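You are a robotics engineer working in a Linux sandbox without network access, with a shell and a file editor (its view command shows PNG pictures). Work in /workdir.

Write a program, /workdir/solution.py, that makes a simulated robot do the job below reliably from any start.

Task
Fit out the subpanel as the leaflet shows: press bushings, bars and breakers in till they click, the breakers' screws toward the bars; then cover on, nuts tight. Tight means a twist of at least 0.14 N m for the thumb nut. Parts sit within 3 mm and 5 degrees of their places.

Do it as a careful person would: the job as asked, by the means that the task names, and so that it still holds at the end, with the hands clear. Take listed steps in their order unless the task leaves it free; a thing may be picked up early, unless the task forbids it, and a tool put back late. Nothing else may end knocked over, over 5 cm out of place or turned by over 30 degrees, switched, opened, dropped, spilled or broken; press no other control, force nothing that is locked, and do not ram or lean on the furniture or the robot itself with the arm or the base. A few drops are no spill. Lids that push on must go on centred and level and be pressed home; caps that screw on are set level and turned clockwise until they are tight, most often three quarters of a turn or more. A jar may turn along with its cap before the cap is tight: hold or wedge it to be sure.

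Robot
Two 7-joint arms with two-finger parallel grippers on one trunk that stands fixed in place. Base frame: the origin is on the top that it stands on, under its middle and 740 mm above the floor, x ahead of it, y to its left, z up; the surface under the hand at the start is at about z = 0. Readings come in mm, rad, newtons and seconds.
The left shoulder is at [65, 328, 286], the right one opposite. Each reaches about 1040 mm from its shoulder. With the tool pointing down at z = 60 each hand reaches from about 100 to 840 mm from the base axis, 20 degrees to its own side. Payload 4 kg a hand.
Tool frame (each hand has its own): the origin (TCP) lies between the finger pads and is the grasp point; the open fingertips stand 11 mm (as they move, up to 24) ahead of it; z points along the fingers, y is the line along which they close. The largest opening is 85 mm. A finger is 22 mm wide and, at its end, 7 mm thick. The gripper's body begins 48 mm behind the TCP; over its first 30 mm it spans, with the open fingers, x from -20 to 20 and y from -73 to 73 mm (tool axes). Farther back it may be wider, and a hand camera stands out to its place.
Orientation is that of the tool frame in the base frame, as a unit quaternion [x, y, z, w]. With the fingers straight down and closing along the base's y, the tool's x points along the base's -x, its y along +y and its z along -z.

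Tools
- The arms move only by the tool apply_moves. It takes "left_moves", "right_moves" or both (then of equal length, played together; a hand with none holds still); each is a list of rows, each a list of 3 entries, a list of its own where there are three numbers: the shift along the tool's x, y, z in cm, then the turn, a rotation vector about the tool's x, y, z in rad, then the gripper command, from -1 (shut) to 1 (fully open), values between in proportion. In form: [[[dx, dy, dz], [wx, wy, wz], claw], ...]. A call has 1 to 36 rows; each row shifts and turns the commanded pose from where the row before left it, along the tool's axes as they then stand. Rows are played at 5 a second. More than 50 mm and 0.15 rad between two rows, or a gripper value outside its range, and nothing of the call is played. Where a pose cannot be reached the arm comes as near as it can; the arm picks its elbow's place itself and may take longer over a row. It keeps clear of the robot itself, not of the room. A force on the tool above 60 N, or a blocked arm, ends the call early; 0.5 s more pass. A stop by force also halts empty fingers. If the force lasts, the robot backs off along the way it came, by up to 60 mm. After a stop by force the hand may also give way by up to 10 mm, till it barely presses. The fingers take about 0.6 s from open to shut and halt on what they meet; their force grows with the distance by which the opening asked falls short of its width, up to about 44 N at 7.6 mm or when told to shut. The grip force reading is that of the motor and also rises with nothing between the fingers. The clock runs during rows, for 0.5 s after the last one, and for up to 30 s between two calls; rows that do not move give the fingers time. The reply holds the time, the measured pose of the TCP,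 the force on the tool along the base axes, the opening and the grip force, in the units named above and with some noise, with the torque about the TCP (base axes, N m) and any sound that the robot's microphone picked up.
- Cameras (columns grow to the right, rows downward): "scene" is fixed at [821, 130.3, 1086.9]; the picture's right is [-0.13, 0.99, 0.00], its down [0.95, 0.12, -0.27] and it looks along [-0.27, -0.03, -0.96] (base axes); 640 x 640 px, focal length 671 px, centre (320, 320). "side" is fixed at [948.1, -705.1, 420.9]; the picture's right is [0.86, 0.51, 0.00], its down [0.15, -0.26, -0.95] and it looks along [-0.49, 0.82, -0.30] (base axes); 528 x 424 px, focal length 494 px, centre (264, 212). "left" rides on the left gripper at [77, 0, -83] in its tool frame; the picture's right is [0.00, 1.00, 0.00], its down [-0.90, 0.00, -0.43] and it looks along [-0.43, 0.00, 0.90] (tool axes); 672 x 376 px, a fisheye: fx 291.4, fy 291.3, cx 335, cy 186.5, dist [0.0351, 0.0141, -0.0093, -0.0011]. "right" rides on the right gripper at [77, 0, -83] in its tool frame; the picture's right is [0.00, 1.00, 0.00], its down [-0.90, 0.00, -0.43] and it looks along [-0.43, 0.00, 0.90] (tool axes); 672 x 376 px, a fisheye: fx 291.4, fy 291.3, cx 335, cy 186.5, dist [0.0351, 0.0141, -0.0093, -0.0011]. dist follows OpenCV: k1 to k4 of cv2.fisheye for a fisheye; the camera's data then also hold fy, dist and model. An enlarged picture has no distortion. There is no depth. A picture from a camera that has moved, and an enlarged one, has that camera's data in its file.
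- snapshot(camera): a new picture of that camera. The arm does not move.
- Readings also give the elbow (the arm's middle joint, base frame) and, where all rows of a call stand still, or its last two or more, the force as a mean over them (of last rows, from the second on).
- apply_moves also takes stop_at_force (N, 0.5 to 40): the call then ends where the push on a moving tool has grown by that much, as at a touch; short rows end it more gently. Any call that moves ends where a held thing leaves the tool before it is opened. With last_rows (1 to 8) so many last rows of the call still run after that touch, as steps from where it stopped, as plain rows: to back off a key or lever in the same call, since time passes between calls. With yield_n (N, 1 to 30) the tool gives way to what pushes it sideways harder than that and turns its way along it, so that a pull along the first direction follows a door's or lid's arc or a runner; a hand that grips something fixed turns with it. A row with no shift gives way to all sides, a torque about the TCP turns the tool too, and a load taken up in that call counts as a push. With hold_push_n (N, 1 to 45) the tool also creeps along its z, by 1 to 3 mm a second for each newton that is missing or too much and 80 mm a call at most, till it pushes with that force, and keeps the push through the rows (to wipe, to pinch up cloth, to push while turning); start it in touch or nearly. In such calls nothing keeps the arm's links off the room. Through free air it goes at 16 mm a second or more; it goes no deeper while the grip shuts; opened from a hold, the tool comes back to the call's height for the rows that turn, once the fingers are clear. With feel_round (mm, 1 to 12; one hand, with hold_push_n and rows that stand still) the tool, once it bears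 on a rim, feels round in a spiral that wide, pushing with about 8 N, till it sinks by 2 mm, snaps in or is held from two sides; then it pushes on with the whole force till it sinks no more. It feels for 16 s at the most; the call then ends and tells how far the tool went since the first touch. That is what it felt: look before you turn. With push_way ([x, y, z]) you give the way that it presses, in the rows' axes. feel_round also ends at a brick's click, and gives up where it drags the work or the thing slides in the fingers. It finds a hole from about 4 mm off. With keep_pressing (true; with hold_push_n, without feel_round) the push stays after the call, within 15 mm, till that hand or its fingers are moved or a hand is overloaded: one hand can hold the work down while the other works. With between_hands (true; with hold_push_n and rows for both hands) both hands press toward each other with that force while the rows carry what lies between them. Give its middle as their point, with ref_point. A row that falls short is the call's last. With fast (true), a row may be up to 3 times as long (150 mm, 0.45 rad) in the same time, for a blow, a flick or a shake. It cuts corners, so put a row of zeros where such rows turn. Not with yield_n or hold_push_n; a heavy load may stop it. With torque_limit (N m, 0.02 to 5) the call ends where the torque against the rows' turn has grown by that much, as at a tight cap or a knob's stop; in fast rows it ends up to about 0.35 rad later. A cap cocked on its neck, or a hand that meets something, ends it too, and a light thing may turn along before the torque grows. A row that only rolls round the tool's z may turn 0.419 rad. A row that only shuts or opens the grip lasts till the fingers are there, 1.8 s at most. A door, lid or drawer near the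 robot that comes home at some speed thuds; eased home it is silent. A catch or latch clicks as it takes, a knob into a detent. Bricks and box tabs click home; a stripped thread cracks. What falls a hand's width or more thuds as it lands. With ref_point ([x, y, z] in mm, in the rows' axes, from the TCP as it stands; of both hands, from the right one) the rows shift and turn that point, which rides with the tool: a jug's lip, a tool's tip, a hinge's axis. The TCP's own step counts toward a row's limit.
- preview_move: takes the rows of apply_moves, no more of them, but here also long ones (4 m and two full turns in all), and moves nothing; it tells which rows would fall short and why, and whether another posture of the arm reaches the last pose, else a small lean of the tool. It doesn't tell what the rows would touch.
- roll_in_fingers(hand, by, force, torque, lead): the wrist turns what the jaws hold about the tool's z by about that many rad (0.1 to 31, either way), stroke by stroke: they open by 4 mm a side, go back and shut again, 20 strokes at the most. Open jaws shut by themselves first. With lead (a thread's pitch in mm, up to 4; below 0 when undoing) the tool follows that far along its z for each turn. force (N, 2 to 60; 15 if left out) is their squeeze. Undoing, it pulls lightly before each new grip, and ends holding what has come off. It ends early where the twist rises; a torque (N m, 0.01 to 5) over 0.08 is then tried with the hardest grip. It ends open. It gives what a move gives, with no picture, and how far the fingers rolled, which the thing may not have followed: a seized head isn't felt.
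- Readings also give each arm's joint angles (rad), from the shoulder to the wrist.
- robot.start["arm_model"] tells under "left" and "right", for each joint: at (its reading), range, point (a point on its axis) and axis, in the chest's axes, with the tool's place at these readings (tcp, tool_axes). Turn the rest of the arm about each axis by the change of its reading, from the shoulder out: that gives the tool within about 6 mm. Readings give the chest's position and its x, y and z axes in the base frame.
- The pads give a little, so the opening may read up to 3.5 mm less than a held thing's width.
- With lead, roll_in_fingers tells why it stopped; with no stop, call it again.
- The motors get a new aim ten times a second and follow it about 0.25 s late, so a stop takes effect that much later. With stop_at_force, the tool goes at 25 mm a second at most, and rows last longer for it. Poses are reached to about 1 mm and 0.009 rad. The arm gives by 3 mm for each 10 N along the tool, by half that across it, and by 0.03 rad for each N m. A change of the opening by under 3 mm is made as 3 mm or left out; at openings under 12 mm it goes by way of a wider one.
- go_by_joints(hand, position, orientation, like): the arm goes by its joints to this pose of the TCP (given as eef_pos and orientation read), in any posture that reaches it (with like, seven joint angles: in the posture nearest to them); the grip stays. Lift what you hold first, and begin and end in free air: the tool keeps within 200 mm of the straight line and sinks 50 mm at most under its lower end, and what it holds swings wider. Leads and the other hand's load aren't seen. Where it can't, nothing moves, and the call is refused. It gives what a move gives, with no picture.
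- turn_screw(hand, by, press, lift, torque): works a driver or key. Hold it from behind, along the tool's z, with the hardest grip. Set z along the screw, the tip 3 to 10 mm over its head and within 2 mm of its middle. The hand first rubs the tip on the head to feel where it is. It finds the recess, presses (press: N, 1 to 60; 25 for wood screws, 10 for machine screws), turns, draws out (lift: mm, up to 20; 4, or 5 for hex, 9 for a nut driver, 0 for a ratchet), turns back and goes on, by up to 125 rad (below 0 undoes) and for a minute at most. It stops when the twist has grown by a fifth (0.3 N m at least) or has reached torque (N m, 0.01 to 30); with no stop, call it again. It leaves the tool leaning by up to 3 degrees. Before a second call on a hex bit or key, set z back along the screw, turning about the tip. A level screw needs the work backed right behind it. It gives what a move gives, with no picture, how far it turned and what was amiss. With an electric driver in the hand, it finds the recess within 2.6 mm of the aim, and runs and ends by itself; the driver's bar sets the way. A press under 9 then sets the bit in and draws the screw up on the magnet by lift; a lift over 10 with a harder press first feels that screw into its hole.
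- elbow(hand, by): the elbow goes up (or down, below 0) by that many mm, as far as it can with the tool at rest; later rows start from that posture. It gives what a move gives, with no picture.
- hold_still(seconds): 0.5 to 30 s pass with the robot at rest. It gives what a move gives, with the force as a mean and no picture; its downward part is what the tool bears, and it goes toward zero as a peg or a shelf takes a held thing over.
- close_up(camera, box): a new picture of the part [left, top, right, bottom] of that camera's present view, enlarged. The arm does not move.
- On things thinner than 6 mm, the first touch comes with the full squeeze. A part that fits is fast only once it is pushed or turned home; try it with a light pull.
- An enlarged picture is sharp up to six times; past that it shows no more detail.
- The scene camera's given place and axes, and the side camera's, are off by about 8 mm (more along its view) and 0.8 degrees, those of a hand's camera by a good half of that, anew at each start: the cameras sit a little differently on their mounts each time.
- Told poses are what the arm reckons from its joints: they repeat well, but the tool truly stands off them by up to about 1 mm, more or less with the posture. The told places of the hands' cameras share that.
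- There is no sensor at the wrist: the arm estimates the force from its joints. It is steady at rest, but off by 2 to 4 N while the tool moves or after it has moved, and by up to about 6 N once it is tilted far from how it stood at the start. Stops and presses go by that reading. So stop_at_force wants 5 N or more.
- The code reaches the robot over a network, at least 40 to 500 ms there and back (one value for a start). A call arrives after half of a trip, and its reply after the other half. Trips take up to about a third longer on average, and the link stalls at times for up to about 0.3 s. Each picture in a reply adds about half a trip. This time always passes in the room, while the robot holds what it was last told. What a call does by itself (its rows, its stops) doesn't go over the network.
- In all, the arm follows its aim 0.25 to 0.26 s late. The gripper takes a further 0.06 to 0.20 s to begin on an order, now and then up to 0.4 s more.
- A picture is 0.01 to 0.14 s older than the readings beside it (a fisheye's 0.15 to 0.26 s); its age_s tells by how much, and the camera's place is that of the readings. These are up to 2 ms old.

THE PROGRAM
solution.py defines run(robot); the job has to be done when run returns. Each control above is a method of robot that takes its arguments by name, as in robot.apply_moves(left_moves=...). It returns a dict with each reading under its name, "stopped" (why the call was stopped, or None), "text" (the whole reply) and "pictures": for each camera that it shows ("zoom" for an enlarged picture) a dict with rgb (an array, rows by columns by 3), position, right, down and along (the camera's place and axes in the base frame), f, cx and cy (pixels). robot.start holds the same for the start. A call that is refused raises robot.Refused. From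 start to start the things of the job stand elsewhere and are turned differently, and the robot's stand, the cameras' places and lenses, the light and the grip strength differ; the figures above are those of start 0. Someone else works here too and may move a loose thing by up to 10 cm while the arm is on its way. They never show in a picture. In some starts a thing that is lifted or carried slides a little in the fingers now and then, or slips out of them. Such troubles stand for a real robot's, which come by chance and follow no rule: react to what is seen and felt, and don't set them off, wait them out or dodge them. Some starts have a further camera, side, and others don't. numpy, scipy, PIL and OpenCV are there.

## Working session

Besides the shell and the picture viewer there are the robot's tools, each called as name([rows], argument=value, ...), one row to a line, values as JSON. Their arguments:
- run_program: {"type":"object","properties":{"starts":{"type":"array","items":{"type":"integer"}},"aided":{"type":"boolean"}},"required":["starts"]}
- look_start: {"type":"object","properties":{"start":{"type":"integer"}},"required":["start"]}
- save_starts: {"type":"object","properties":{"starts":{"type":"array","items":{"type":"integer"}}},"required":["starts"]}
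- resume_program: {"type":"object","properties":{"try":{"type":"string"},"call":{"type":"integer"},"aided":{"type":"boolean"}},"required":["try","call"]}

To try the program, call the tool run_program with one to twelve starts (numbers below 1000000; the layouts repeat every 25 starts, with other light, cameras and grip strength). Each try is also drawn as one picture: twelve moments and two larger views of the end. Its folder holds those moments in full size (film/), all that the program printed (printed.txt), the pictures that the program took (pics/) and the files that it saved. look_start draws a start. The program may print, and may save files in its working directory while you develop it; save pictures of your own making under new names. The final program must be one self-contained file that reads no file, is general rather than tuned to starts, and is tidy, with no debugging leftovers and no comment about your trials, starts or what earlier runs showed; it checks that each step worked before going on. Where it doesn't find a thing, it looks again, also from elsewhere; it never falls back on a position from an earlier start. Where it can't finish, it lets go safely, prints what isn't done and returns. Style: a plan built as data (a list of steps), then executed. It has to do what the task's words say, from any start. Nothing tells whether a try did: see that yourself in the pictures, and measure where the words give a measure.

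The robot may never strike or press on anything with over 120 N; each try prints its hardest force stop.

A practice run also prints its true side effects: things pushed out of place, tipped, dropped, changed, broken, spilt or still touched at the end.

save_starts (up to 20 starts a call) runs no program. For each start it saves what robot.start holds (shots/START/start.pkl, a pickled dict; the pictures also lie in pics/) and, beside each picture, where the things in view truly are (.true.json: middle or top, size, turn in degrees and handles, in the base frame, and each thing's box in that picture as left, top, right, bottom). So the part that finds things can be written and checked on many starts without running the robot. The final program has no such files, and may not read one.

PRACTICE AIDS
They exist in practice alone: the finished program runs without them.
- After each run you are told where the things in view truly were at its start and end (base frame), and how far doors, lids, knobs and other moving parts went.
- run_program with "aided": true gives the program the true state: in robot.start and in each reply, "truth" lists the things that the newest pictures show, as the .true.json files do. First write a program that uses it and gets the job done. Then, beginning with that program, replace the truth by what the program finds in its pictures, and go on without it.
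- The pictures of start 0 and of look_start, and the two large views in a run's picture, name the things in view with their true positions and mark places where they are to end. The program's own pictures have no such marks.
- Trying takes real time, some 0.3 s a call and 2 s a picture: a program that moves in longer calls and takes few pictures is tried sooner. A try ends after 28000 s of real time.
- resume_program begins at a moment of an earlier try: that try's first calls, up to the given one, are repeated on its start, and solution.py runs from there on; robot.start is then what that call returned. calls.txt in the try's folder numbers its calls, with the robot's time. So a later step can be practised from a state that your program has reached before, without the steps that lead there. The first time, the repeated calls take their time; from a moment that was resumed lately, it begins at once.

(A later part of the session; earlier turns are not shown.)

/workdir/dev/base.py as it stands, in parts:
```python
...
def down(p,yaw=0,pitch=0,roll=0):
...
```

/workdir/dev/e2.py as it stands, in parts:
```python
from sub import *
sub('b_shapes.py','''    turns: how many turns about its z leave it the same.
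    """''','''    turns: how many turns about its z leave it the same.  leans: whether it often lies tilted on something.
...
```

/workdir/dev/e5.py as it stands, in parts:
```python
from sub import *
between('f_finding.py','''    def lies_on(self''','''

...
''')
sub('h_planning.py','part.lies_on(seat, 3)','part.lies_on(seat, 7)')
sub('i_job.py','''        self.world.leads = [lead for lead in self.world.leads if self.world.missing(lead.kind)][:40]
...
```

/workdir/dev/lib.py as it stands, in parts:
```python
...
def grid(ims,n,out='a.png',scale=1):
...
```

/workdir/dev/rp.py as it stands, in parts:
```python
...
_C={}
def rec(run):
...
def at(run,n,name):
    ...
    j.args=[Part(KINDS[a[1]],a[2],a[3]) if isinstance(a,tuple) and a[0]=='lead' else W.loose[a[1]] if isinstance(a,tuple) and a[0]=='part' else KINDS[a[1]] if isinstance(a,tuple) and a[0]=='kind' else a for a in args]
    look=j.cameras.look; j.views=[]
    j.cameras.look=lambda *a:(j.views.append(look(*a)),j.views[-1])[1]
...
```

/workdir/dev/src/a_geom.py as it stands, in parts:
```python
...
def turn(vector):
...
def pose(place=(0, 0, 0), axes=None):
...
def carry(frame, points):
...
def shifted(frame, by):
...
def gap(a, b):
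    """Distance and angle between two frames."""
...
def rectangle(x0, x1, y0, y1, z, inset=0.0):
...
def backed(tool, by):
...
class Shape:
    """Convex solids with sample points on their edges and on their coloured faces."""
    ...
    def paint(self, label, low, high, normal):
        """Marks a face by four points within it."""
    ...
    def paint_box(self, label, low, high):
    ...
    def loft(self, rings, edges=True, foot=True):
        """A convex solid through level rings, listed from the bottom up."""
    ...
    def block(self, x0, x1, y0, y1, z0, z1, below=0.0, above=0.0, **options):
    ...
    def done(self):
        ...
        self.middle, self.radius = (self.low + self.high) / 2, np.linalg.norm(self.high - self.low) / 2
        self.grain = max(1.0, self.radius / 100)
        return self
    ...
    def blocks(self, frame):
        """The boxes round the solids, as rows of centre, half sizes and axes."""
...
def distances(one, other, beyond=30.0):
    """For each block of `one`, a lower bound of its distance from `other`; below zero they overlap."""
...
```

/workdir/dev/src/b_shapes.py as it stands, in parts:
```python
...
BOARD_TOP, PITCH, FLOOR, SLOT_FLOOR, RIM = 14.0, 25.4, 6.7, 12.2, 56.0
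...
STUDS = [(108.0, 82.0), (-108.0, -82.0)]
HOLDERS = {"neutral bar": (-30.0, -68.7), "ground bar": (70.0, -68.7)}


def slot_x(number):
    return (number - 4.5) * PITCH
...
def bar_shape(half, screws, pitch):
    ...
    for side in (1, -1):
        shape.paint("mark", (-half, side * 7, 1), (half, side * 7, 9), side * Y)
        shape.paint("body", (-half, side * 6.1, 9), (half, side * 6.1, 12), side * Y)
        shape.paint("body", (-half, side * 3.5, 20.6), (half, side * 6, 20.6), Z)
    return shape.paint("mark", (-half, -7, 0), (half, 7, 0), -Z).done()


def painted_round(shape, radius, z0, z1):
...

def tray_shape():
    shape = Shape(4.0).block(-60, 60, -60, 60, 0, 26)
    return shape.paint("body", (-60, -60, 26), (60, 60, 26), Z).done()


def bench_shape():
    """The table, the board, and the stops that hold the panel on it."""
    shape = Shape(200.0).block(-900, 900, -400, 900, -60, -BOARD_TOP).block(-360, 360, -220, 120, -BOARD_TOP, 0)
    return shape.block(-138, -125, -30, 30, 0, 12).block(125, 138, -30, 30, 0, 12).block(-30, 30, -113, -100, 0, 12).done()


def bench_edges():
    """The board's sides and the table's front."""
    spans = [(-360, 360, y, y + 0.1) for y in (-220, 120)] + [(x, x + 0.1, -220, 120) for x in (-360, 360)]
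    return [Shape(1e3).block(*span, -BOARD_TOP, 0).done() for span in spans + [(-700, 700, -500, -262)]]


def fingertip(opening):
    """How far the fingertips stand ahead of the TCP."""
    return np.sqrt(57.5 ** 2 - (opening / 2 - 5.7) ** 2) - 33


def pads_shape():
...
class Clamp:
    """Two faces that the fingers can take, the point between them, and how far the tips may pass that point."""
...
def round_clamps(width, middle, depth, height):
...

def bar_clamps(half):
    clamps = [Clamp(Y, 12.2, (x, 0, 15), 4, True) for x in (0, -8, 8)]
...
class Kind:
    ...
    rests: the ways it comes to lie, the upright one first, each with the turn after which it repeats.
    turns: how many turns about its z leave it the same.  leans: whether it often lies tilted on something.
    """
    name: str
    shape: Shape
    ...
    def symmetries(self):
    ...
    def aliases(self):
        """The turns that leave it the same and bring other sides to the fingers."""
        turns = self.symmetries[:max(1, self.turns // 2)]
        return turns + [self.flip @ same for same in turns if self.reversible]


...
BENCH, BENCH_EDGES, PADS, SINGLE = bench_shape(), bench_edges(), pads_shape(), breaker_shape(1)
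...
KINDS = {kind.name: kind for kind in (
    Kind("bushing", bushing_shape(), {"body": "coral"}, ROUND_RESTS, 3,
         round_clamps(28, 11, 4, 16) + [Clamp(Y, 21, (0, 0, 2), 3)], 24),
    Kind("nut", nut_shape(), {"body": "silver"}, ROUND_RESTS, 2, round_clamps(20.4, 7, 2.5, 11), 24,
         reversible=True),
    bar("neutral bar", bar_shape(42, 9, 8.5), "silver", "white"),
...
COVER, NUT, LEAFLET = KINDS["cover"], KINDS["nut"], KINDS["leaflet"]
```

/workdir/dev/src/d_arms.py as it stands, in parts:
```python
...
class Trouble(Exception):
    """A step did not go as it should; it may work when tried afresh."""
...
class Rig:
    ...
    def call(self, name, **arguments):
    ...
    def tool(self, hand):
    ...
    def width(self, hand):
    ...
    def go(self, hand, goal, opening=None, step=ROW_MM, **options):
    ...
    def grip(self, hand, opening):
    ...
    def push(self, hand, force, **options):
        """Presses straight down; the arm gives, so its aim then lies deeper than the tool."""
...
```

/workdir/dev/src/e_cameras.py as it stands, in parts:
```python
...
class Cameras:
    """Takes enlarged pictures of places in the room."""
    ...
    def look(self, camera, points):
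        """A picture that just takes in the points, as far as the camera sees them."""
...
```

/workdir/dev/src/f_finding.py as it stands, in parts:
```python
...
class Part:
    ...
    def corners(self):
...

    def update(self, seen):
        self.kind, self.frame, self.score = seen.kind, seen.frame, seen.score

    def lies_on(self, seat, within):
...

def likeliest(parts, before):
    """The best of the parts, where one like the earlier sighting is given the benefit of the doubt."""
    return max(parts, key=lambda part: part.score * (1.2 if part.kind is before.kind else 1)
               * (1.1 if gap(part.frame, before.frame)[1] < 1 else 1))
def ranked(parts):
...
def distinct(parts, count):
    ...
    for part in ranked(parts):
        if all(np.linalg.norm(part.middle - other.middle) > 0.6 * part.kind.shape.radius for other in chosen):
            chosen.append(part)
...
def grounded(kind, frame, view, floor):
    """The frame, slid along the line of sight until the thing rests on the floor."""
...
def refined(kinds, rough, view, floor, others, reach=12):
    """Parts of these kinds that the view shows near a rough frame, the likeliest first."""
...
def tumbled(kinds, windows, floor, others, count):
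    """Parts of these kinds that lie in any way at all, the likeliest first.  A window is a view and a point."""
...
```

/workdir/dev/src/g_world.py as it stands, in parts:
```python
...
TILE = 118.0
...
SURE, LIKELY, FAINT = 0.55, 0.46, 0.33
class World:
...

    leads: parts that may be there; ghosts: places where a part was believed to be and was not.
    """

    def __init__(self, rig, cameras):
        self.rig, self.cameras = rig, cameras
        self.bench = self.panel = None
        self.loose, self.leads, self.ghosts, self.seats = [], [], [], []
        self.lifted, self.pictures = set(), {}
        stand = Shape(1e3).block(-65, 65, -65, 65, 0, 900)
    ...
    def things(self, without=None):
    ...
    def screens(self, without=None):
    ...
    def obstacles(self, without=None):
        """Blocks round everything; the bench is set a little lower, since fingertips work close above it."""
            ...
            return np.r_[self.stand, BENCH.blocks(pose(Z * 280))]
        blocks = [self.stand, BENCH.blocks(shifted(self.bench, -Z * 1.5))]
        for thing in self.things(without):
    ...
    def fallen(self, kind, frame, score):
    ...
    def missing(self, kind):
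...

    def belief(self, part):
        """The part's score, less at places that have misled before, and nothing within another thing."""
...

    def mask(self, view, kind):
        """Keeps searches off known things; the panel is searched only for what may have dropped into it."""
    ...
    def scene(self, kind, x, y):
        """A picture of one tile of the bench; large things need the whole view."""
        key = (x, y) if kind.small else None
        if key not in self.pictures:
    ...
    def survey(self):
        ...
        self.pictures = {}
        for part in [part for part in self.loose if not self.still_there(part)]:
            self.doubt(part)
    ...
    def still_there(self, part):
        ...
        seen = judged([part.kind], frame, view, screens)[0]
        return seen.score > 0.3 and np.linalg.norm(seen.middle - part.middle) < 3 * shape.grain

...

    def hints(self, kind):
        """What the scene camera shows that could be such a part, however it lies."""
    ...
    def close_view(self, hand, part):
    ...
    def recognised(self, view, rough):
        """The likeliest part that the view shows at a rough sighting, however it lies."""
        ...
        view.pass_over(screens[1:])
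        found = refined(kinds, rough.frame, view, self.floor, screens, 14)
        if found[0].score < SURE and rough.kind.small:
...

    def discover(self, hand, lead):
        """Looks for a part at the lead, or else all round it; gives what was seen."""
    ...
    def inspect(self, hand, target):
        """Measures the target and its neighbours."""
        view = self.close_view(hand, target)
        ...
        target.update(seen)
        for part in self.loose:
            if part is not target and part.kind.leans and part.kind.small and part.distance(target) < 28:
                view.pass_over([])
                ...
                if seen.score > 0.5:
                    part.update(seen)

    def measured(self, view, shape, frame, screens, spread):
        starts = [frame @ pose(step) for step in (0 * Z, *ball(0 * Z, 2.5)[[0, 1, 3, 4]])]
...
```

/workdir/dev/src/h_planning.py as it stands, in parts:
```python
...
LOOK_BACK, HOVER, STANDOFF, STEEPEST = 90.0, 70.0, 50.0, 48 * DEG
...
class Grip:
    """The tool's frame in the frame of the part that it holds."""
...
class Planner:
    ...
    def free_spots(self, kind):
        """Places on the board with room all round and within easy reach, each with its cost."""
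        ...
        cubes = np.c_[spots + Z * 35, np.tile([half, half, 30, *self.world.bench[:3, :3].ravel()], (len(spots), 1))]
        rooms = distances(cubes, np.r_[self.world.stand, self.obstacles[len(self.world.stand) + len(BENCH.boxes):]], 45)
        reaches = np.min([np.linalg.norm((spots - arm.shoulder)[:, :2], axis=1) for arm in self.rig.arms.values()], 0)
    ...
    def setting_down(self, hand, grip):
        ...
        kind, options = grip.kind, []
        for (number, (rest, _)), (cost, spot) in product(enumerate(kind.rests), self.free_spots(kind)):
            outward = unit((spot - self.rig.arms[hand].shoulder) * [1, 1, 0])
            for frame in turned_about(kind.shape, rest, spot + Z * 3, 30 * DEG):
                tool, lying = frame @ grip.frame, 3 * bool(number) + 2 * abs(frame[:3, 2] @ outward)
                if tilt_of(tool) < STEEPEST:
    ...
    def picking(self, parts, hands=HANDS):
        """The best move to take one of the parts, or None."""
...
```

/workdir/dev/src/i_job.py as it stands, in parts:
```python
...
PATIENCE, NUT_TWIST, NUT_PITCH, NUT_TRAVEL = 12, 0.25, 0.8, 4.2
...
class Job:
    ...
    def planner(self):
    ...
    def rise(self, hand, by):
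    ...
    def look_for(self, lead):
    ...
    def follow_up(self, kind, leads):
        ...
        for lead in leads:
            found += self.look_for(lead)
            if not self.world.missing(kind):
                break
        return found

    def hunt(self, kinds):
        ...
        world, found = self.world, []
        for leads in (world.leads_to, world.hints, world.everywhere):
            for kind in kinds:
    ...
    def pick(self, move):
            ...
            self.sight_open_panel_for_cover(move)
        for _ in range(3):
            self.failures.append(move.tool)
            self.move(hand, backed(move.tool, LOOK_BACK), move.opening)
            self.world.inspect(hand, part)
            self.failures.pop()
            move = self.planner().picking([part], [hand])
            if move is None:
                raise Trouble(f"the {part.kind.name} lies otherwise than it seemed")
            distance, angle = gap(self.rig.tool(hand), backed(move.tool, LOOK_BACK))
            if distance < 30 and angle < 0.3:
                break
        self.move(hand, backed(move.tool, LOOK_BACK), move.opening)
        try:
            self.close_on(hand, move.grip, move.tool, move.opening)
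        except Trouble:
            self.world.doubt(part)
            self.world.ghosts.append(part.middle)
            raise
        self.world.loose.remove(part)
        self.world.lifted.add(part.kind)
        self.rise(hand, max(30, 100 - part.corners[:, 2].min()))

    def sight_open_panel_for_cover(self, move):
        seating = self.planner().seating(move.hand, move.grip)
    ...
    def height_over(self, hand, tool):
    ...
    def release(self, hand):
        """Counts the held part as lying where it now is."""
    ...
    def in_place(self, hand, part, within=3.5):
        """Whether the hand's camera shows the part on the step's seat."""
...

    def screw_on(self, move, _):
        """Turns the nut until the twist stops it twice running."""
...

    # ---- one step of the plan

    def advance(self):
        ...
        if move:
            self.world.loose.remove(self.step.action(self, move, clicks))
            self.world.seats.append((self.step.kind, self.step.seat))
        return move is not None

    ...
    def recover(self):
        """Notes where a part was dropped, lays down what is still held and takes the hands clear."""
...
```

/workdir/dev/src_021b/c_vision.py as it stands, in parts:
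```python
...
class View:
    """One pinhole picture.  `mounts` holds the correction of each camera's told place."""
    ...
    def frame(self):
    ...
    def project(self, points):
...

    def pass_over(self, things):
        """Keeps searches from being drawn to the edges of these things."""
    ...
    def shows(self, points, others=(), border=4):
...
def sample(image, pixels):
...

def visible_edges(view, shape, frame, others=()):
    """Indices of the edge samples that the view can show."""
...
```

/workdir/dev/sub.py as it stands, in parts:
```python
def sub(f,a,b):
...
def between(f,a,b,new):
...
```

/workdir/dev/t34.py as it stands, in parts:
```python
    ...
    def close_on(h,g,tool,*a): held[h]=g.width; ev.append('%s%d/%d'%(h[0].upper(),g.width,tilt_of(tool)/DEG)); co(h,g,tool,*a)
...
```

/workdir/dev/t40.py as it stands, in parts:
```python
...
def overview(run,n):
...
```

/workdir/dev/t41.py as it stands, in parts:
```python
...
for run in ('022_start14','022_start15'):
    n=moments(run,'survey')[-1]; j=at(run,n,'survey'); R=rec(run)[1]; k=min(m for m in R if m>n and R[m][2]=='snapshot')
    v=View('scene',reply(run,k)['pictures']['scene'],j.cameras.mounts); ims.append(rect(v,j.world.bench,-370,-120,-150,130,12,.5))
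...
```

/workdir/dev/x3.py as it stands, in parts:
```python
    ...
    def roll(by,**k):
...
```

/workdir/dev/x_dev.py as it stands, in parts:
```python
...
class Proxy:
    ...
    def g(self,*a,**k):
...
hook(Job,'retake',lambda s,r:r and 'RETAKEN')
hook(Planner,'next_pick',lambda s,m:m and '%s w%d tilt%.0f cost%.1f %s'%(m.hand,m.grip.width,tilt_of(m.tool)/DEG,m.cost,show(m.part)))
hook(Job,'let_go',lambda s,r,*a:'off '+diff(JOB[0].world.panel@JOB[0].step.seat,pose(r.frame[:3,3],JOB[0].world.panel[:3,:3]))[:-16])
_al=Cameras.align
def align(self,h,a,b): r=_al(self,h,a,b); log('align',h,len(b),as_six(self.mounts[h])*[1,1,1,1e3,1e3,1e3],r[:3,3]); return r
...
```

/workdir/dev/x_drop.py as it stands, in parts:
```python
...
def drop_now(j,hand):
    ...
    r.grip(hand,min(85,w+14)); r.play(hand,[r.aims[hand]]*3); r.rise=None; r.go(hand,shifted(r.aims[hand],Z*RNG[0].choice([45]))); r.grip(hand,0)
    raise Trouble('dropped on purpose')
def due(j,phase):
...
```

View /workdir/dev/a.png

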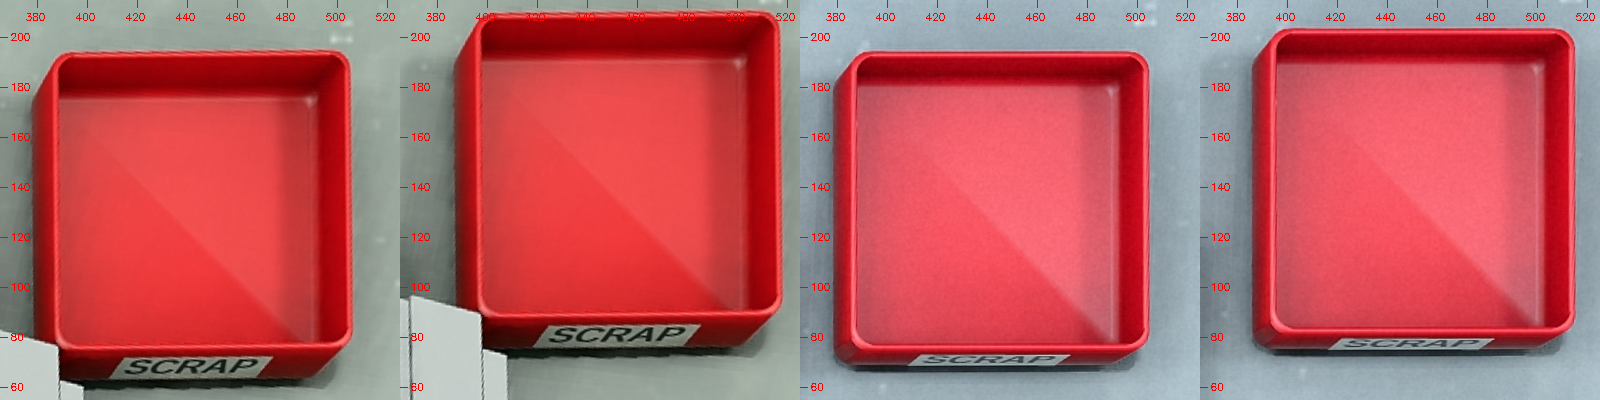

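```bash
cd /workdir/dev; cp -r src src_022; cat sub.py; cat > e6.py <<'E'
from sub import *
B,F,G,H,I=('src/%s.py'%n for n in('b_shapes','f_finding','g_world','h_planning','i_job'))
sub('src/a_geom.py','self.grain = max(1.0, self.radius / 100)','self.grain = 1.0 if self.radius < 80 else max(1.6, self.radius / 100)')
sub(B,'''HOLDERS = {"neutral bar": (-30.0, -68.7), "ground bar": (70.0, -68.7)}
''','''HOLDERS = {"neutral bar": (-30.0, -68.7), "ground bar": (70.0, -68.7)}
CLEATS = [(-138, -126, -30, 30), (126, 138, -30, 30), (-30, 30, -113, -101), (-30, 30, 101, 113),
          (-331, -323, -120, 80), (-181, -173, -120, 80)]
''')
sub(B,'''        shape.paint("mark", (-half, side * 7, 1), (half, side * 7, 9), side * Y)
        shape.paint("body", (-half, side * 6.1, 9), (half, side * 6.1, 12), side * Y)
        shape.paint("body", (-half, side * 3.5, 20.6), (half, side * 6, 20.6), Z)
    return shape.paint("mark", (-half, -7, 0), (half, 7, 0), -Z).done()
''','''        shape.paint("body", (-half, side * 6.1, 9), (half, side * 6.1, 12), side * Y)
        shape.paint("body", (side * (half - 2.4), -6, 9), (side * (half - 2.4), 6, 20), side * X)
        shape.paint("body", (-half, side * 3.5, 20.6), (half, side * 6, 20.6), Z)
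    return shape.paint_box("mark", (-half, -7, 0), (half, 7, 9)).done()
''')
between(B,'def tray_shape():','def fingertip(','''def tray_shape():
    ring = np.concatenate([np.array([[60, 55, 0], [55, 60, 0]]) @ turn(Z * k * np.pi / 2).T for k in range(4)])
    shape = Shape(4.0).loft([ring, ring + Z * 26])
    return shape.paint("body", (-60, -60, 26), (60, 60, 26), Z).done()


def bench_shape():
    """The table, the board, and the cleats on it that hold the panel and carry the cover."""
    shape = Shape(200.0).block(-900, 900, -400, 900, -60, -BOARD_TOP).block(-360, 360, -220, 120, -BOARD_TOP, 0)
    for span in CLEATS:
        shape.block(*span, 0, 12)
    return shape.done()


def bench_edges():
    """The board's sides, the table's front and the cleats."""
    spans = [(-360, 360, y, y + 0.1) for y in (-220, 120)] + [(x, x + 0.1, -220, 120) for x in (-360, 360)]
    boxes = [(*span, -BOARD_TOP, 0) for span in spans + [(-700, 700, -500, -262)]] + [(*span, 0, 12) for span in CLEATS]
    return [Shape(1e3).block(*box).done() for box in boxes]


''')
sub(B,'''def bar_clamps(half):''','''def nut_clamps():
    return round_clamps(20.4, 7, 2.5, 11) + [Clamp(axis, 20.4, (0, 0, z), 2.5) for axis in (X, Y) for z in (3.3, 7.7)]


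def bar_clamps(half):''')
sub(B,'''ROUND_RESTS, 2, round_clamps(20.4, 7, 2.5, 11), 24,
         reversible=True),''','''ROUND_RESTS, 2, nut_clamps(), 24, reversible=True),''')
sub(B,'''leans: whether it often lies tilted on something.
''','''leans: whether it often lies tilted on something.
    reversible: whether it looks the same upside down.
''')
sub(B,'''        turns = self.symmetries[:max(1, self.turns // 2)]
        return turns + [self.flip @ same for same in turns if self.reversible]
''','''        return self.symmetries[:max(1, self.turns // 2)]
''')
sub(F,'''    def update(self, seen):
        self.kind, self.frame, self.score = seen.kind, seen.frame, seen.score
''','''    def keep_face(self, earlier):
        """Takes a part that looks the same both ways up to lie as it was last known to."""
        if self.kind.reversible and self.frame[:3, 2] @ earlier.frame[:3, 2] < 0:
            self.frame = self.frame @ self.kind.flip

    def update(self, seen):
        seen.keep_face(self)
        self.kind, self.frame, self.score = seen.kind, seen.frame, seen.score

    def is_near(self, other, within):
        return np.linalg.norm(self.middle - other.middle) < within
''')
sub(F,'''def likeliest(parts, before):''','''def likeliest(parts, before, worth=lambda part: part.score):''')
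sub(F,'key=lambda part: part.score * (1.2 if','key=lambda part: worth(part) * (1.2 if')
sub(F,'if all(np.linalg.norm(part.middle - other.middle) > 0.6 * part.kind.shape.radius for other in chosen):','if not any(part.is_near(other, 0.6 * part.kind.shape.radius) for other in chosen):')
sub(G,'''    leads: parts that may be there; ghosts: places where a part was believed to be and was not.
''','''    leads: parts that may be there; ghosts: parts that were believed to be there and were not.
    before: for the kind last taken, the overview and the loose parts at that time; change: where the overview differs now.
''')
sub(G,'''        self.bench = self.panel = None
''','''        self.bench = self.panel = self.overview = self.change = None
''')
sub(G,'self.lifted, self.pictures = set(), {}','self.lifted, self.pictures, self.before = set(), {}, {}')
sub(G,'blocks = [self.stand, BENCH.blocks(shifted(self.bench, -Z * 1.5))]','blocks = [BENCH.blocks(shifted(self.bench, -Z * 1.5)), self.stand]')
between(G,'    def belief(self, part):','    def mask(','''    def is_background(self, part):
        """Whether the scene camera shows just what it showed at this place before such a part was taken."""
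        if part.kind not in self.before or any(part.is_near(other, 10) for other in self.before[part.kind][1]):
            return False
        points = carry(part.frame, part.kind.shape.points[::3])
        shown = self.overview.shows(points + Z * 2, self.screens(part))
        return shown.mean() > 0.4 and sample(self.change, self.overview.project(points[shown])[0]).mean() < 0.3

    def belief(self, part, instead_of=None):
        """The part's score, less where it has misled before or nothing has changed, and nothing within another thing."""
        solid = np.concatenate([self.stand] + [thing.blocks for thing in self.things(instead_of)])
        if part.kind is not LEAFLET and distances(part.blocks, solid).min() < -8:
            return 0.0
        return part.score * 0.8 ** sum(part.is_near(ghost, 15) for ghost in self.ghosts) * 0.4 ** self.is_background(part)

    def admit(self, parts, least):
        """Takes on those of the parts that are still missing and likely enough; tells whether there were any."""
        count = len(self.loose)
        for part in ranked(parts):
            if part.score > least and self.missing(part.kind) > 0 and self.belief(part) > least:
                part.keep_face(next((lead for lead in self.leads if lead.kind is part.kind and lead.is_near(part, 25)), part))
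                self.loose.append(part)
        return len(self.loose) > count

    def doubt(self, part):
        self.loose.remove(part)
        self.leads.append(part)

    def mistrust(self, part):
        self.doubt(part)
        self.ghosts.append(part)

    def take(self, part):
        self.before = {part.kind: (self.overview, [other for other in self.loose if other.kind is part.kind])}
        self.change = np.zeros(self.overview.rgb.shape[:2], np.uint8)
        self.loose.remove(part)
        self.lifted.add(part.kind)

    def build_in(self, part, seat):
        self.loose.remove(part)
        self.seats.append((part.kind, seat))
        self.before = {}

''')
between(G,'''        key = (x, y) if kind.small else None''','''        for part in [part for part in self.loose if not''','''        if kind.small and (x, y) not in self.pictures:
            self.pictures[x, y] = self.cameras.look("scene", carry(self.bench, rectangle(x, x, y, y, 20, -TILE - 47)))
        return self.pictures[x, y] if kind.small else self.overview

    def survey(self):
        """Brings the list of loose things up to date; what is not seen clearly becomes a lead."""
        self.pictures, self.overview = {}, self.cameras.overview()
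        for earlier, _ in self.before.values():
            self.change = differences(earlier, self.overview)
''')
sub(G,'return seen.score > 0.3 and np.linalg.norm(seen.middle - part.middle) < 3 * shape.grain','return seen.score > 0.3 and seen.is_near(part, 3 * shape.grain)')
sub(G,'''    def hints(self, kind):''','''    def changes(self, kind):
        """Parts at the places that have changed since one was taken; the place that it left comes last."""
        if kind not in self.before:
            return []
        self.overview.pass_over([part.screen for part in self.loose])
        _, _, boxes, middles = cv2.connectedComponentsWithStats(self.change * self.overview.unexplained)
        found = []
        for k in 1 + np.argsort(-boxes[1:, cv2.CC_STAT_AREA])[:4]:
            guess = pose(self.overview.point_at(middles[k], 45), self.bench[:3, :3]) @ pose(-kind.shape.middle)
            if boxes[k, cv2.CC_STAT_AREA] > 40:
                found.append(Part(kind, grounded(kind, guess, self.overview, self.floor), FAINT))
        return sorted(found, key=lambda part: any(part.is_near(other, kind.shape.radius) for other in self.before[kind][1]))

    def hints(self, kind):''')
between(G,'''        found = refined(kinds, rough.frame, view, self.floor, screens, 14)''','''    def discover(''','''        found, worth = refined(kinds, rough.frame, view, self.floor, screens, 14), partial(self.belief, instead_of=rough)
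        if worth(likeliest(found, rough, worth)) < SURE and rough.kind.small:
            found = ranked(found + tumbled(kinds, [(view, rough.middle)], self.floor, screens, 10))[:30]
        return likeliest(found, rough, worth)

''')
between(G,'''        """Measures the target and its neighbours."""''','''        for part in self.loose:
            if part is not target and part.kind.leans''','''        """Measures the target and its neighbours; tells whether it lies where it was seen before."""
        view = self.close_view(hand, target)
        seen = self.recognised(view, target)
        steady = seen.is_near(target, 10)
        if (seen.score < FAINT) if steady else (self.belief(seen, target) < LIKELY):
            self.mistrust(target)
            raise Trouble(f"the {target.kind.name} is not where it was seen")
        target.update(seen)
''')
sub(G,'''                    part.update(seen)
''','''                    part.update(seen)
        return steady
''')
sub('src/c_vision.py','''    def pass_over(self, things):''','''    def point_at(self, pixel, height):
        eye, ray = self.frame[:3, 3], self.frame[:3, :3] @ np.r_[pixel - self.centre, self.focal]
        return eye + ray * (height - eye[2]) / ray[2]

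    def pass_over(self, things):''')
sub('src/c_vision.py','''def visible_edges(''','''def differences(earlier, later):
    """Marks the pixels in which two pictures of a fixed camera differ by more than a slight shift would explain."""
    excess = np.maximum(later.tones - cv2.dilate(earlier.tones, None), cv2.erode(earlier.tones, None) - later.tones)
    return cv2.dilate((cv2.blur(np.maximum(excess, 0).max(2), (3, 3)) > 0.05).astype(np.uint8), None)


def visible_edges(''')
sub(H,'rooms = distances(cubes, np.r_[self.world.stand, self.obstacles[len(self.world.stand) + len(BENCH.boxes):]], 45)','rooms = distances(cubes, self.obstacles[len(BENCH.boxes) - len(CLEATS) * kind.small:], 45)')
sub(H,'for (number, (rest, _)), (cost, spot) in product(enumerate(kind.rests), self.free_spots(kind)):','for (rest, _), (cost, spot) in product(kind.rests, self.free_spots(kind)):')
sub(H,'3 * bool(number) + 2 * abs','5 * (1 - rest[2, 2]) + 2 * abs')
sub(I,'''            found += self.look_for(lead)
''','''            try:
                found += self.look_for(lead)
            except Trouble:
                self.recover()
''')
sub(I,'(world.leads_to, world.hints, world.everywhere)','(world.changes, world.leads_to, world.hints, world.everywhere)')
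between(I,'''        for _ in range(3):
            self.failures.append(move.tool)
            self.move(hand, backed(move.tool, LOOK_BACK), move.opening)''','''    def sight_open_panel_for_cover''','''        for _ in range(3):
            self.failures.append(move.tool)
            self.move(hand, backed(move.tool, LOOK_BACK), move.opening)
            steady = self.world.inspect(hand, part)
            self.failures.pop()
            move = self.planner().picking([part], [hand])
            if move is None:
                raise Trouble(f"the {part.kind.name} lies otherwise than it seemed")
            distance, angle = gap(self.rig.tool(hand), backed(move.tool, LOOK_BACK))
            if steady and distance < 30 and angle < 0.3:
                break
        self.move(hand, backed(move.tool, LOOK_BACK), move.opening)
        try:
            if not steady:
                raise Trouble(f"the sightings of the {part.kind.name} do not agree")
            self.close_on(hand, move.grip, move.tool, move.opening)
        except Trouble:
            self.world.mistrust(part)
            raise
        self.world.take(part)
        self.rise(hand, max(30, 100 - part.corners[:, 2].min()))

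''')
sub(I,'''        self.world.loose.remove(part)
        return move
''','''        self.world.take(part)
        return move
''')
between(I,'    def screw_on(self, move, _):','    # ---- one step of the plan','''    def roll(self, hand):
        """Turns the nut until the twist stops it at once; gives how far each go went that ended on the twist."""
        twists = []
        for _ in range(6):
            reply = self.rig.call("roll_in_fingers", hand=hand, by=24, force=20, torque=NUT_TWIST, lead=NUT_PITCH)
            if "twist" in (reply["stopped"] or ""):
                twists.append(reply["fingers rolled"])
            if reply["stopped"] and reply["fingers rolled"] < 1:
                break
        return twists

    def screw_on(self, move, _):
        """Tightens the nut.  One that is upside down looks no different, but slides down the stud."""
        hand = move.hand
        self.rig.push(hand, 5)
        if move.grip.measured and self.height_over(hand, move.tool) < NUT_TRAVEL / 2:
            self.held[hand] = Grip(NUT, NUT.flip @ move.grip.frame, move.grip.width, False)
            self.rise(hand, HOVER)
            raise Trouble("the nut is upside down")
        nut, twists = self.release(hand), self.roll(hand)
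        self.rig.grip(hand, max(move.opening, self.rig.width(hand)))
        self.rise(hand, HOVER)
        if not self.in_place(hand, nut, self.step.leeway):
            raise Trouble("the nut is not on its stud")
        if not twists and (nut.frame - self.world.panel @ self.step.seat)[2, 3] < NUT_TRAVEL / 3:
            nut.frame = nut.frame @ NUT.flip
        if not twists or twists[-1] > 1:
            raise Trouble("the nut is not tight")
        return nut

''')
sub(I,'''            self.world.loose.remove(self.step.action(self, move, clicks))
            self.world.seats.append((self.step.kind, self.step.seat))
''','''            self.world.build_in(self.step.action(self, move, clicks), self.step.seat)
''')
E
python e6.py; grep -n "ghosts" src/*.py x_dev.py rp.py | cut -c1-150; cat fake.py rf.sh t34.py | cut -c1-260
```

```text
def sub(f,a,b):
    s=open('/workdir/dev/src/'+f).read(); assert s.count(a)==1,(f,s.count(a),a); open('/workdir/dev/src/'+f,'w').write(s.replace(a,b))
def between(f,a,b,new):
    s=open('/workdir/dev/src/'+f).read(); assert s.count(a)==1,(f,s.count(a),a); i=s.index(a); j=s.index(b,i) if b else len(s); open('/workdir/dev/src/'+f,'w').write(s[:i]+new+s[j:])
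src/g_world.py:12:    leads: parts that may be there; ghosts: places where a part was believed to be and was not.
src/g_world.py:18:        self.loose, self.leads, self.ghosts, self.seats = [], [], [], []
src/g_world.py:64:        return part.score * 0.8 ** sum(np.linalg.norm(part.middle - ghost) < 15 for ghost in self.ghosts)
src/g_world.py:180:            self.ghosts.append(target.middle)
src/i_job.py:203:            self.world.ghosts.append(part.middle)
x_dev.py:26:    return dict(loose=[(p.kind.name,p.frame,p.score) for p in W.loose],ghosts=list(W.ghosts),leads=[(p.kind.name,p.frame,p.score) for p in
rp.py:28:    W.loose=[Part(KINDS[k],f,c) for k,f,c in s['loose']]; W.ghosts=list(s['ghosts']); W.seats=[(KINDS[k],f) for k,f in s['seats']]; W.panel,W
"""Kinematic dry run of the job: no pictures, parts from parts.pkl."""
from lib import *
import traceback
class Fake:
    class Refused(Exception): pass
    def __init__(s,i):
        s.start=start(i); s.arms={h:Arm(s.start,h) for h in HANDS}; s.t=0; s.n=0
        s.q={h:np.array(s.start[f'{h}_joint angles']) for h in HANDS}; s.w={h:85. for h in HANDS}
        s.T={h:s.arms[h].chain(s.q[h])[0] for h in HANDS}; s.counts={}
    def reply(s,text='',stopped=None,**k):
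        d=dict(text=text,stopped=stopped,time_s=s.t,**k); s.n+=1
        for h in HANDS:
            d[f'{h}_eef_pos']=s.T[h][:3,3].copy(); d[f'{h}_orientation']=Rotation.from_matrix(s.T[h][:3,:3]).as_quat()
            d[f'{h}_joint angles']=s.q[h].copy(); d[f'{h}_grip_width']=s.w[h]; d[f'{h}_contact_force']=[0,0,0]
        return d
    def apply_moves(s,left_moves=None,right_moves=None,**o):
        h='left' if left_moves else 'right'; rows=left_moves or right_moves; s.t+=.8+.2*len(rows)
        for d,w,g in rows:
            assert np.linalg.norm(d)<5.01 and np.linalg.norm(w)<.151,(d,w)
            G=s.T[h]@pose(np.array(d)*10,turn(w)); q=s.arms[h].follow(s.q[h],G,rounds=10)
            if q is None or s.arms[h].slack(q)<0: print('   !! unreachable',h,G[:3,3],q); return s.reply()
            s.q[h]=q; s.T[h]=G; s.w[h]=(g+1)*42.5 if g>-1 else s.width(h)
        return s.reply('heard: snap' if o.get('hold_push_n',0)>12 else '')
    def elbow(s,hand,by):
        q=s.arms[hand].follow(s.q[hand],s.T[hand],True,14); s.t+=3; s.counts['elbow']=s.counts.get('elbow',0)+1
        if q is not None: s.q[hand]=q
        return s.reply()
    def go_by_joints(s,hand,position,orientation,like):
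        s.t+=np.abs(s.q[hand]-like).max()/.3; s.counts['joints']=s.counts.get('joints',0)+1
        s.q[hand]=np.array(like); s.T[hand]=pose(position,Rotation.from_quat(orientation).as_matrix()); return s.reply()
    def roll_in_fingers(s,**k): return s.reply(stopped='twist',**{'fingers rolled':0})
import lib; lib.PATIENCE=2
def dry(i,verbose=True,parts=None):
    f=Fake(i); job=Job(f); M,P=pickle.load(open(f'../runs/012_start{i}/cal.pkl','rb')); W=job.world
    job.park(*HANDS)
    W.panel=W.bench=P; W.loose=[Part(KINDS[n],fr,sc) for n,fr,sc in parts or pickle.load(open(f'../runs/012_start{i}/parts.pkl','rb'))]
    W.survey=W.inspect=W.measure_panel=W.measure_stud=lambda *a:None; job.in_place=lambda *a:True; job.hunt=lambda k:None; job.examine=lambda h,k:job.held[k].part(job.rig.tool(k))
    job.lower=lambda hand,tool,beyond:(job.rig.go(hand,tool),0)[1]
    co=job.close_on; held={}; ev=[]
    f.width=lambda h:held.get(h,0)
    def close_on(h,g,tool,*a):
        held[h]=g.width; ev.append('%s w%d t%d'%(h[0].upper(),g.width,tilt_of(tool)/DEG)); co(h,g,tool,*a)
    job.close_on=close_on; sd=job.set_down
    job.set_down=lambda h:(ev.append('down(%s)'%job.held[h].kind.name[:2]),sd(h),ev.append(str(carry(inverse(P),W.loose[-1].middle).round()[:2])))
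    tv=job.rig.travel
    def travel(h,G,*a):
        try: tv(h,G,*a)
        except Trouble: print('TRAVEL',h,job.rig.tool(h)[:3,3],job.rig.joints(h),'->',G[:3,3],G[:3,2],job.rig.arms[h].posture(G)); raise
    job.rig.travel=travel
    for st in PLAN:
        t0=time.time(); t=f.t; ev.clear(); ok=job.persist(st.name,partial(job.fit_part,st))
        print(f'{st.name[:7]}[{" ".join(ev)}] {f.t-t:.0f}s/{time.time()-t0:.1f}'+('' if ok else ' FAILED'),end='; ',flush=True)
        if not ok: break
    print('\n== start',i,'robot %.0f s'%f.t,f.n,'calls',f.counts)
if __name__=='__main__':
    for i in map(int,sys.argv[1:]): dry(i)
f(){ for i in $*; do OMP_NUM_THREADS=1 timeout 130 python fake.py $i 2>&1 | sed -E 's/bushing\[[^;]*t0\][^;]*; //g; s/thumb n\[. w20 t0\][^;]*; //g; s/[0-9]+ A br\[. w44 t0\][^;]*; //g'; done; }
f $1 > o1.txt & f $2 > o2.txt; wait; cat o1.txt o2.txt
"""Dry run: can a dropped part be brought to its seat from any rest and place?"""
from fake import *
from scipy.spatial import ConvexHull
rng=np.random.default_rng(int(sys.argv[1])); where=sys.argv[2]
def rests(kind):
    c=kind.shape.corners; H=ConvexHull(c); com=kind.shape.middle*[1,1,.9]; out=[]
    for eq,sim in zip(H.equations,H.simplices):
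        p=com-eq[:3]*(eq[:3]@com+eq[3]); w=np.linalg.lstsq(np.r_[c[sim].T,[[1,1,1]]],np.r_[p,1],rcond=None)[0]
        if w.min()>-1e-6 and not any(eq[:3]@o>.99 for o in out) and not(kind.round and abs(eq[2])<.5 and any(abs(o[2])<.5 for o in out)): out.append(eq[:3])
    return out
R={k:rests(k) for k in KINDS.values() if k.clamps and k.small}
lib.PATIENCE=1; t00=time.time()
while time.time()-t00<float(sys.argv[3]):
    i=rng.choice([0,1,2,4,5,6,7,9,12,13,16,17]); n=rng.choice([0,2,3,4,5,6,8,9,11,13,14]); st=PLAN[n]; kind=st.kind
    f=Fake(i); job=Job(f); M,P=pickle.load(open(f'../runs/012_start{i}/cal.pkl','rb')); W=job.world; job.park(*HANDS); W.panel=W.bench=P
    W.seats=[(s.kind,s.seat) for s in PLAN[:n]]; job.rig.clicks=min(n,12)
    for nm,fr,sc in pickle.load(open(f'../runs/012_start{i}/parts.pkl','rb')):
        if KINDS[nm] is not kind and W.missing(KINDS[nm])>0: W.loose.append(Part(KINDS[nm],fr,sc))
    for _ in range(300):
        down=R[kind][rng.integers(len(R[kind]))]
        if kind is NUT and down[2]>.5: continue
        A=turn(Z*rng.uniform(0,7))@turn(swing_between(down+1e-7,-Z)); xy=rng.uniform([-115,-90],[115,90]) if where=='panel' else rng.uniform([-340,-210],[340,110])
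        part=W.fallen(kind,pose(carry(P,(*xy,0)),A)@pose(-kind.shape.middle),.7)
        if (where=='panel' or not W.over_panel(part.middle)) and all(part.distance(t)>-.6 for t in W.things()): break
    W.loose.append(part); f0=part.frame
    W.survey=W.inspect=W.measure_panel=W.measure_stud=lambda *a:None; job.in_place=lambda *a:True; job.hunt=lambda k:None; job.examine=lambda h,k:job.held[k].part(job.rig.tool(k))
    W.doubt=lambda p:None; job.lower=lambda hand,tool,beyond:job.rig.go(hand,tool); co=job.close_on; held={}; ev=[]; f.width=lambda h:held.get(h,0)
    def close_on(h,g,tool,*a): held[h]=g.width; ev.append('%s%d/%d'%(h[0].upper(),g.width,tilt_of(tool)/DEG)); co(h,g,tool,*a)
    job.close_on=close_on; sd=job.set_down; job.set_down=lambda h:(ev.append('down'),sd(h)); t=time.time()
    try: job.fit_part(st); res=''
    except Trouble as e: res='FAIL '+str(e)[-25:]
    fr=inverse(P)@f0
    print(i,st.name[:7],n,(10*fr[2,:3]).round().astype(int),carry(fr,kind.shape.middle).round().astype(int)[:2],'y%d'%(heading(fr[:3,0])/DEG),' '.join(ev),res,'%.0fs'%(time.time()-t),flush=True)Traceback (most recent call last):
  File "/workdir/dev/e6.py", line 3, in <module>
    sub('src/a_geom.py','self.grain = max(1.0, self.radius / 100)','self.grain = 1.0 if self.radius < 80 else max(1.6, self.radius / 100)')
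    ~~~^^^^^^^^^^^^^^^^^^^^^^^^^^^^^^^^^^^^^^^^^^^^^^^^^^^^^^^^^^^^^^^^^^^^^^^^^^^^^^^^^^^^^^^^^^^^^^^^^^^^^^^^^^^^^^^^^^^^^^^^^^^^^^^^^^^^
  File "/workdir/dev/sub.py", line 2, in sub
    s=open('/workdir/dev/src/'+f).read(); assert s.count(a)==1,(f,s.count(a),a); open('/workdir/dev/src/'+f,'w').write(s.replace(a,b))
      ~~~~^^^^^^^^^^^^^^^^^^^^^^^
FileNotFoundError: [Errno 2] No such file or directory: '/workdir/dev/src/src/a_geom.py'
```

```bash
cd /workdir/dev; export OMP_NUM_THREADS=1; sed -i "s#'src/%s.py'#'%s.py'#; s#sub('src/#sub('#" e6.py; python e6.py
python - <<'E'
import re
for f in ('fake.py','t34.py','t35.py'):
    s=open(f).read()
    s=s.replace("W.survey=W.inspect=W.measure_panel=W.measure_stud=lambda *a:None;","W.survey=W.inspect=W.measure_panel=W.measure_stud=lambda *a:True; W.take=W.loose.remove;")
    s=s.replace("job.rig.go(hand,tool),0)[1]","job.rig.go(hand,shifted(tool,Z*job.step.touch)),0)[1]").replace("        if kind is NUT and down[2]>.5: continue\n","")
    open(f,'w').write(s)
s=open('x_dev.py').read()
s=s.replace("ghosts=list(W.ghosts)","ghosts=[g.middle for g in W.ghosts],before=[(k.name,getattr(v,'n',0),[p.frame for p in ps]) for k,(v,ps) in W.before.items()],overview=getattr(W.overview,'n',0)")
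s=s.replace("_al=Cameras.align","_ov=Cameras.overview\ndef overview(self): v=_ov(self); v.n=N[0]; return v\nCameras.overview=overview\nhook(World,'changes',lambda s,r,k:'; '.join(map(show,r)))\n_al=Cameras.align")
open('x_dev.py','w').write(s)
s=open('rp.py').read()
s=s.replace("W.ghosts=list(s['ghosts']);","W.ghosts=[Part(NUT,pose(g-NUT.shape.middle)) for g in s['ghosts']];")
s=s.replace("    look=j.cameras.look;","""    ov=lambda k:View('scene',reply(run,k)['pictures']['scene'],j.cameras.mounts)
    if s.get('overview'): W.overview=ov(s['overview'])
    for k,m,fs in s.get('before',[]): W.before={KINDS[k]:(ov(m),[Part(KINDS[k],f) for f in fs])}; W.change=differences(W.before[KINDS[k]][0],W.overview)
    look=j.cameras.look;""")
open('rp.py','w').write(s)
E
cat > t45.py <<'E'
"""change leads on the drops of run 022"""
from rp import *
import rp
for run in sys.argv[1:]:
    R=rec(run)[1]; S=[r for r in rec(run)[2]]; snaps=[n for n in R if R[n][2]=='snapshot']
    for line in open(f'../runs/{run}/printed.txt'):
        if 'dropped on' not in line and 'left the tool' not in line: continue
        n=int(line.split()[1][1:]); pk=[r for r in S if r[2]=='next_pick' and r[1]<n][-1]; sv=[r for r in S if r[2]=='survey' and r[1]>=n][0]
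        hu=[r for r in S if r[2]=='hunt' and r[1]>sv[1]][0]
        a=max(m for m in snaps if m<=pk[1]); b=min(m for m in snaps if m>sv[1])
        j=at(run,sv[1],'survey'); W=j.world; kind=j.step.kind; ov=lambda k:View('scene',reply(run,k)['pictures']['scene'],j.cameras.mounts)
        W.before={kind:(ov(a),[Part(kind,f) for k,f,c in pk[4]['loose'] if k==kind.name])}; W.overview=ov(b); W.change=differences(ov(a),W.overview)
        ta=[t['centre'] for t in R[a][3]['truth']]; new=[t for t in R[b][3]['truth'] if min(np.abs(np.subtract(t['centre'],c)).max() for c in ta)>4]
        L=W.changes(kind)
        print(run[4:],n,kind.name,'area',W.change.sum(),[(t['name'][:5],[int(x) for x in t['centre']],t['tilt']) for t in new],'->',[int(min([np.linalg.norm(p.middle-t['centre']) for t in new]+[999])) for p in L],
              'bg',[W.is_background(W.fallen(kind,pose(t['centre'])@pose(-kind.shape.middle),1)) for t in new],flush=True)
    rp._C.clear()
E
python t45.py 022_start15 022_start14 022_start2 022_start20
```

```text
start15 96 bushing area 0 [] -> [] bg []
start15 158 bushing area 1917 [('cable', [355, 48, 25], 0)] -> [6, 34, 235] bg [np.False_]
start15 209 bushing area 1370 [('cable', [438, 2, 37], 20)] -> [4, 282] bg [np.False_]
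start15 274 neutral bar area 358 [] -> [999, 999] bg []
start15 348 ground bar area 3091 [('groun', [563, -42, 31], 15)] -> [12, 39, 115] bg [np.False_]
start15 692 60 A breaker area 6233 [('doubl', [423, 0, 65], 0)] -> [15, 305] bg [np.False_]
start15 769 20 A breaker area 4099 [('grey ', [388, -16, 60], 0)] -> [11, 322] bg [np.False_]
start15 870 15 A breaker area 4397 [('black', [424, 19, 60], 0)] -> [10, 574, 207] bg [np.False_]
start15 962 30 A breaker area 4147 [('white', [442, 37, 60], 0)] -> [8, 159] bg [np.False_]
start15 1075 15 A breaker area 4666 [('black', [478, 73, 60], 0)] -> [10, 207] bg [np.False_]
start15 1127 cover area 269 [] -> [999] bg []
start15 1179 nut area 748 [('thumb', [469, 7, 77], 180)] -> [4, 157] bg [np.False_]
start14 55 bushing area 1954 [] -> [999, 999, 999, 999] bg []
start14 133 bushing area 14724 [('cable', [367, 135, 25], 0)] -> [501, 373, 361, 202] bg [np.False_]
start14 240 neutral bar area 39048 [('neutr', [504, 120, 33], 0)] -> [510, 655, 2, 326] bg [np.True_]
start14 331 ground bar area 1450 [('groun', [552, 566, 7], 94)] -> [8] bg [np.False_]
start14 441 20 A breaker area 4793 [('grey ', [435, 112, 60], 0)] -> [8, 324, 92, 265] bg [np.False_]
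start14 492 15 A breaker area 690 [] -> [999, 999, 999] bg []
start14 563 15 A breaker area 26398 [('black', [430, 236, 44], 90)] -> [408, 531, 16, 172] bg [np.False_]
start14 755 cover area 33368 [('subpa', [405, -9, 72], 19)] -> [167, 55] bg [np.False_]
start14 808 nut area 19350 [('thumb', [380, 333, 20], 180)] -> [313, 449, 423, 2] bg [np.False_]
start14 861 nut area 935 [('thumb', [203, 503, 10], 90)] -> [4, 249] bg [np.False_]
start2 355 bushing area 1012 [('cable', [640, 1, 22], 0)] -> [11] bg [np.False_]
start2 408 neutral bar area 1408 [('neutr', [731, 56, 21], 94)] -> [7, 46] bg [np.False_]
start2 481 ground bar area 938 [('groun', [792, 163, 21], 94)] -> [6] bg [np.False_]
start2 520 ground bar area 2067 [('groun', [547, 47, 33], 0)] -> [2, 268] bg [np.False_]
start2 571 60 A breaker area 6539 [('doubl', [601, 216, 47], 0)] -> [27] bg [np.False_]
start2 719 15 A breaker area 1102 [('black', [692, 193, 26], 90)] -> [44, 44, 30] bg [np.True_]
start2 792 30 A breaker area 304 [] -> [999, 999, 999] bg []
start2 834 30 A breaker area 4307 [('white', [476, 73, 60], 0)] -> [10, 612, 612, 142] bg [np.False_]
start2 1010 20 A breaker area 4167 [('grey ', [578, 296, 26], 90)] -> [21] bg [np.False_]
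start2 1093 15 A breaker area 6494 [('black', [603, 125, 26], 90)] -> [24, 213] bg [np.False_]
start2 1167 cover area 37321 [('subpa', [379, 38, 93], 13)] -> [585, 587, 119] bg [np.False_]
start2 1258 nut area 1148 [('thumb', [499, -81, 20], 0)] -> [3, 63] bg [np.False_]
start20 133 bushing area 783 [] -> [999, 999, 999] bg []
start20 157 bushing area 2149 [('cable', [489, -111, 33], 161)] -> [6, 593, 162] bg [np.False_]
start20 286 ground bar area 6882 [('groun', [504, 20, 33], 0)] -> [686, 703, 2, 249] bg [np.False_]
start20 339 60 A breaker area 11449 [('doubl', [438, -77, 57], 90)] -> [12, 86, 62, 332] bg [np.False_]
start20 550 15 A breaker area 1171 [] -> [999, 999, 999, 999] bg []
start20 670 20 A breaker area 11567 [('grey ', [435, 13, 60], 0)] -> [628, 7, 683, 217] bg [np.False_]
start20 738 15 A breaker area 19655 [('black', [469, 165, 26], 90)] -> [22, 773, 828, 195] bg [np.False_]
```

```bash
cd /workdir/dev; export OMP_NUM_THREADS=1; cat > t46.py <<'E'
from rp import *
ims=[]
for run,n in (('022_start14',133),('022_start14',240),('022_start14',808),('022_start20',738),('022_start20',286),('022_start2',719)):
    R=rec(run)[1]; S=[r for r in rec(run)[2]]; snaps=[n for n in R if R[n][2]=='snapshot']
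    pk=[r for r in S if r[2]=='next_pick' and r[1]<n][-1]; sv=[r for r in S if r[2]=='survey' and r[1]>=n][0]
    a=max(m for m in snaps if m<=pk[1]); b=min(m for m in snaps if m>sv[1])
    ov=lambda k:View('scene',reply(run,k)['pictures']['scene'],{'scene':np.eye(4)}); A,B=ov(a),ov(b); c=differences(A,B)
    im=B.rgb.copy(); cs,_=cv2.findContours(c,cv2.RETR_LIST,cv2.CHAIN_APPROX_NONE); cv2.drawContours(im,cs,-1,(255,0,255),1); ims.append(im)
grid(ims,3,scale=.75)
E
python t46.py
```

```text
(no output)
```

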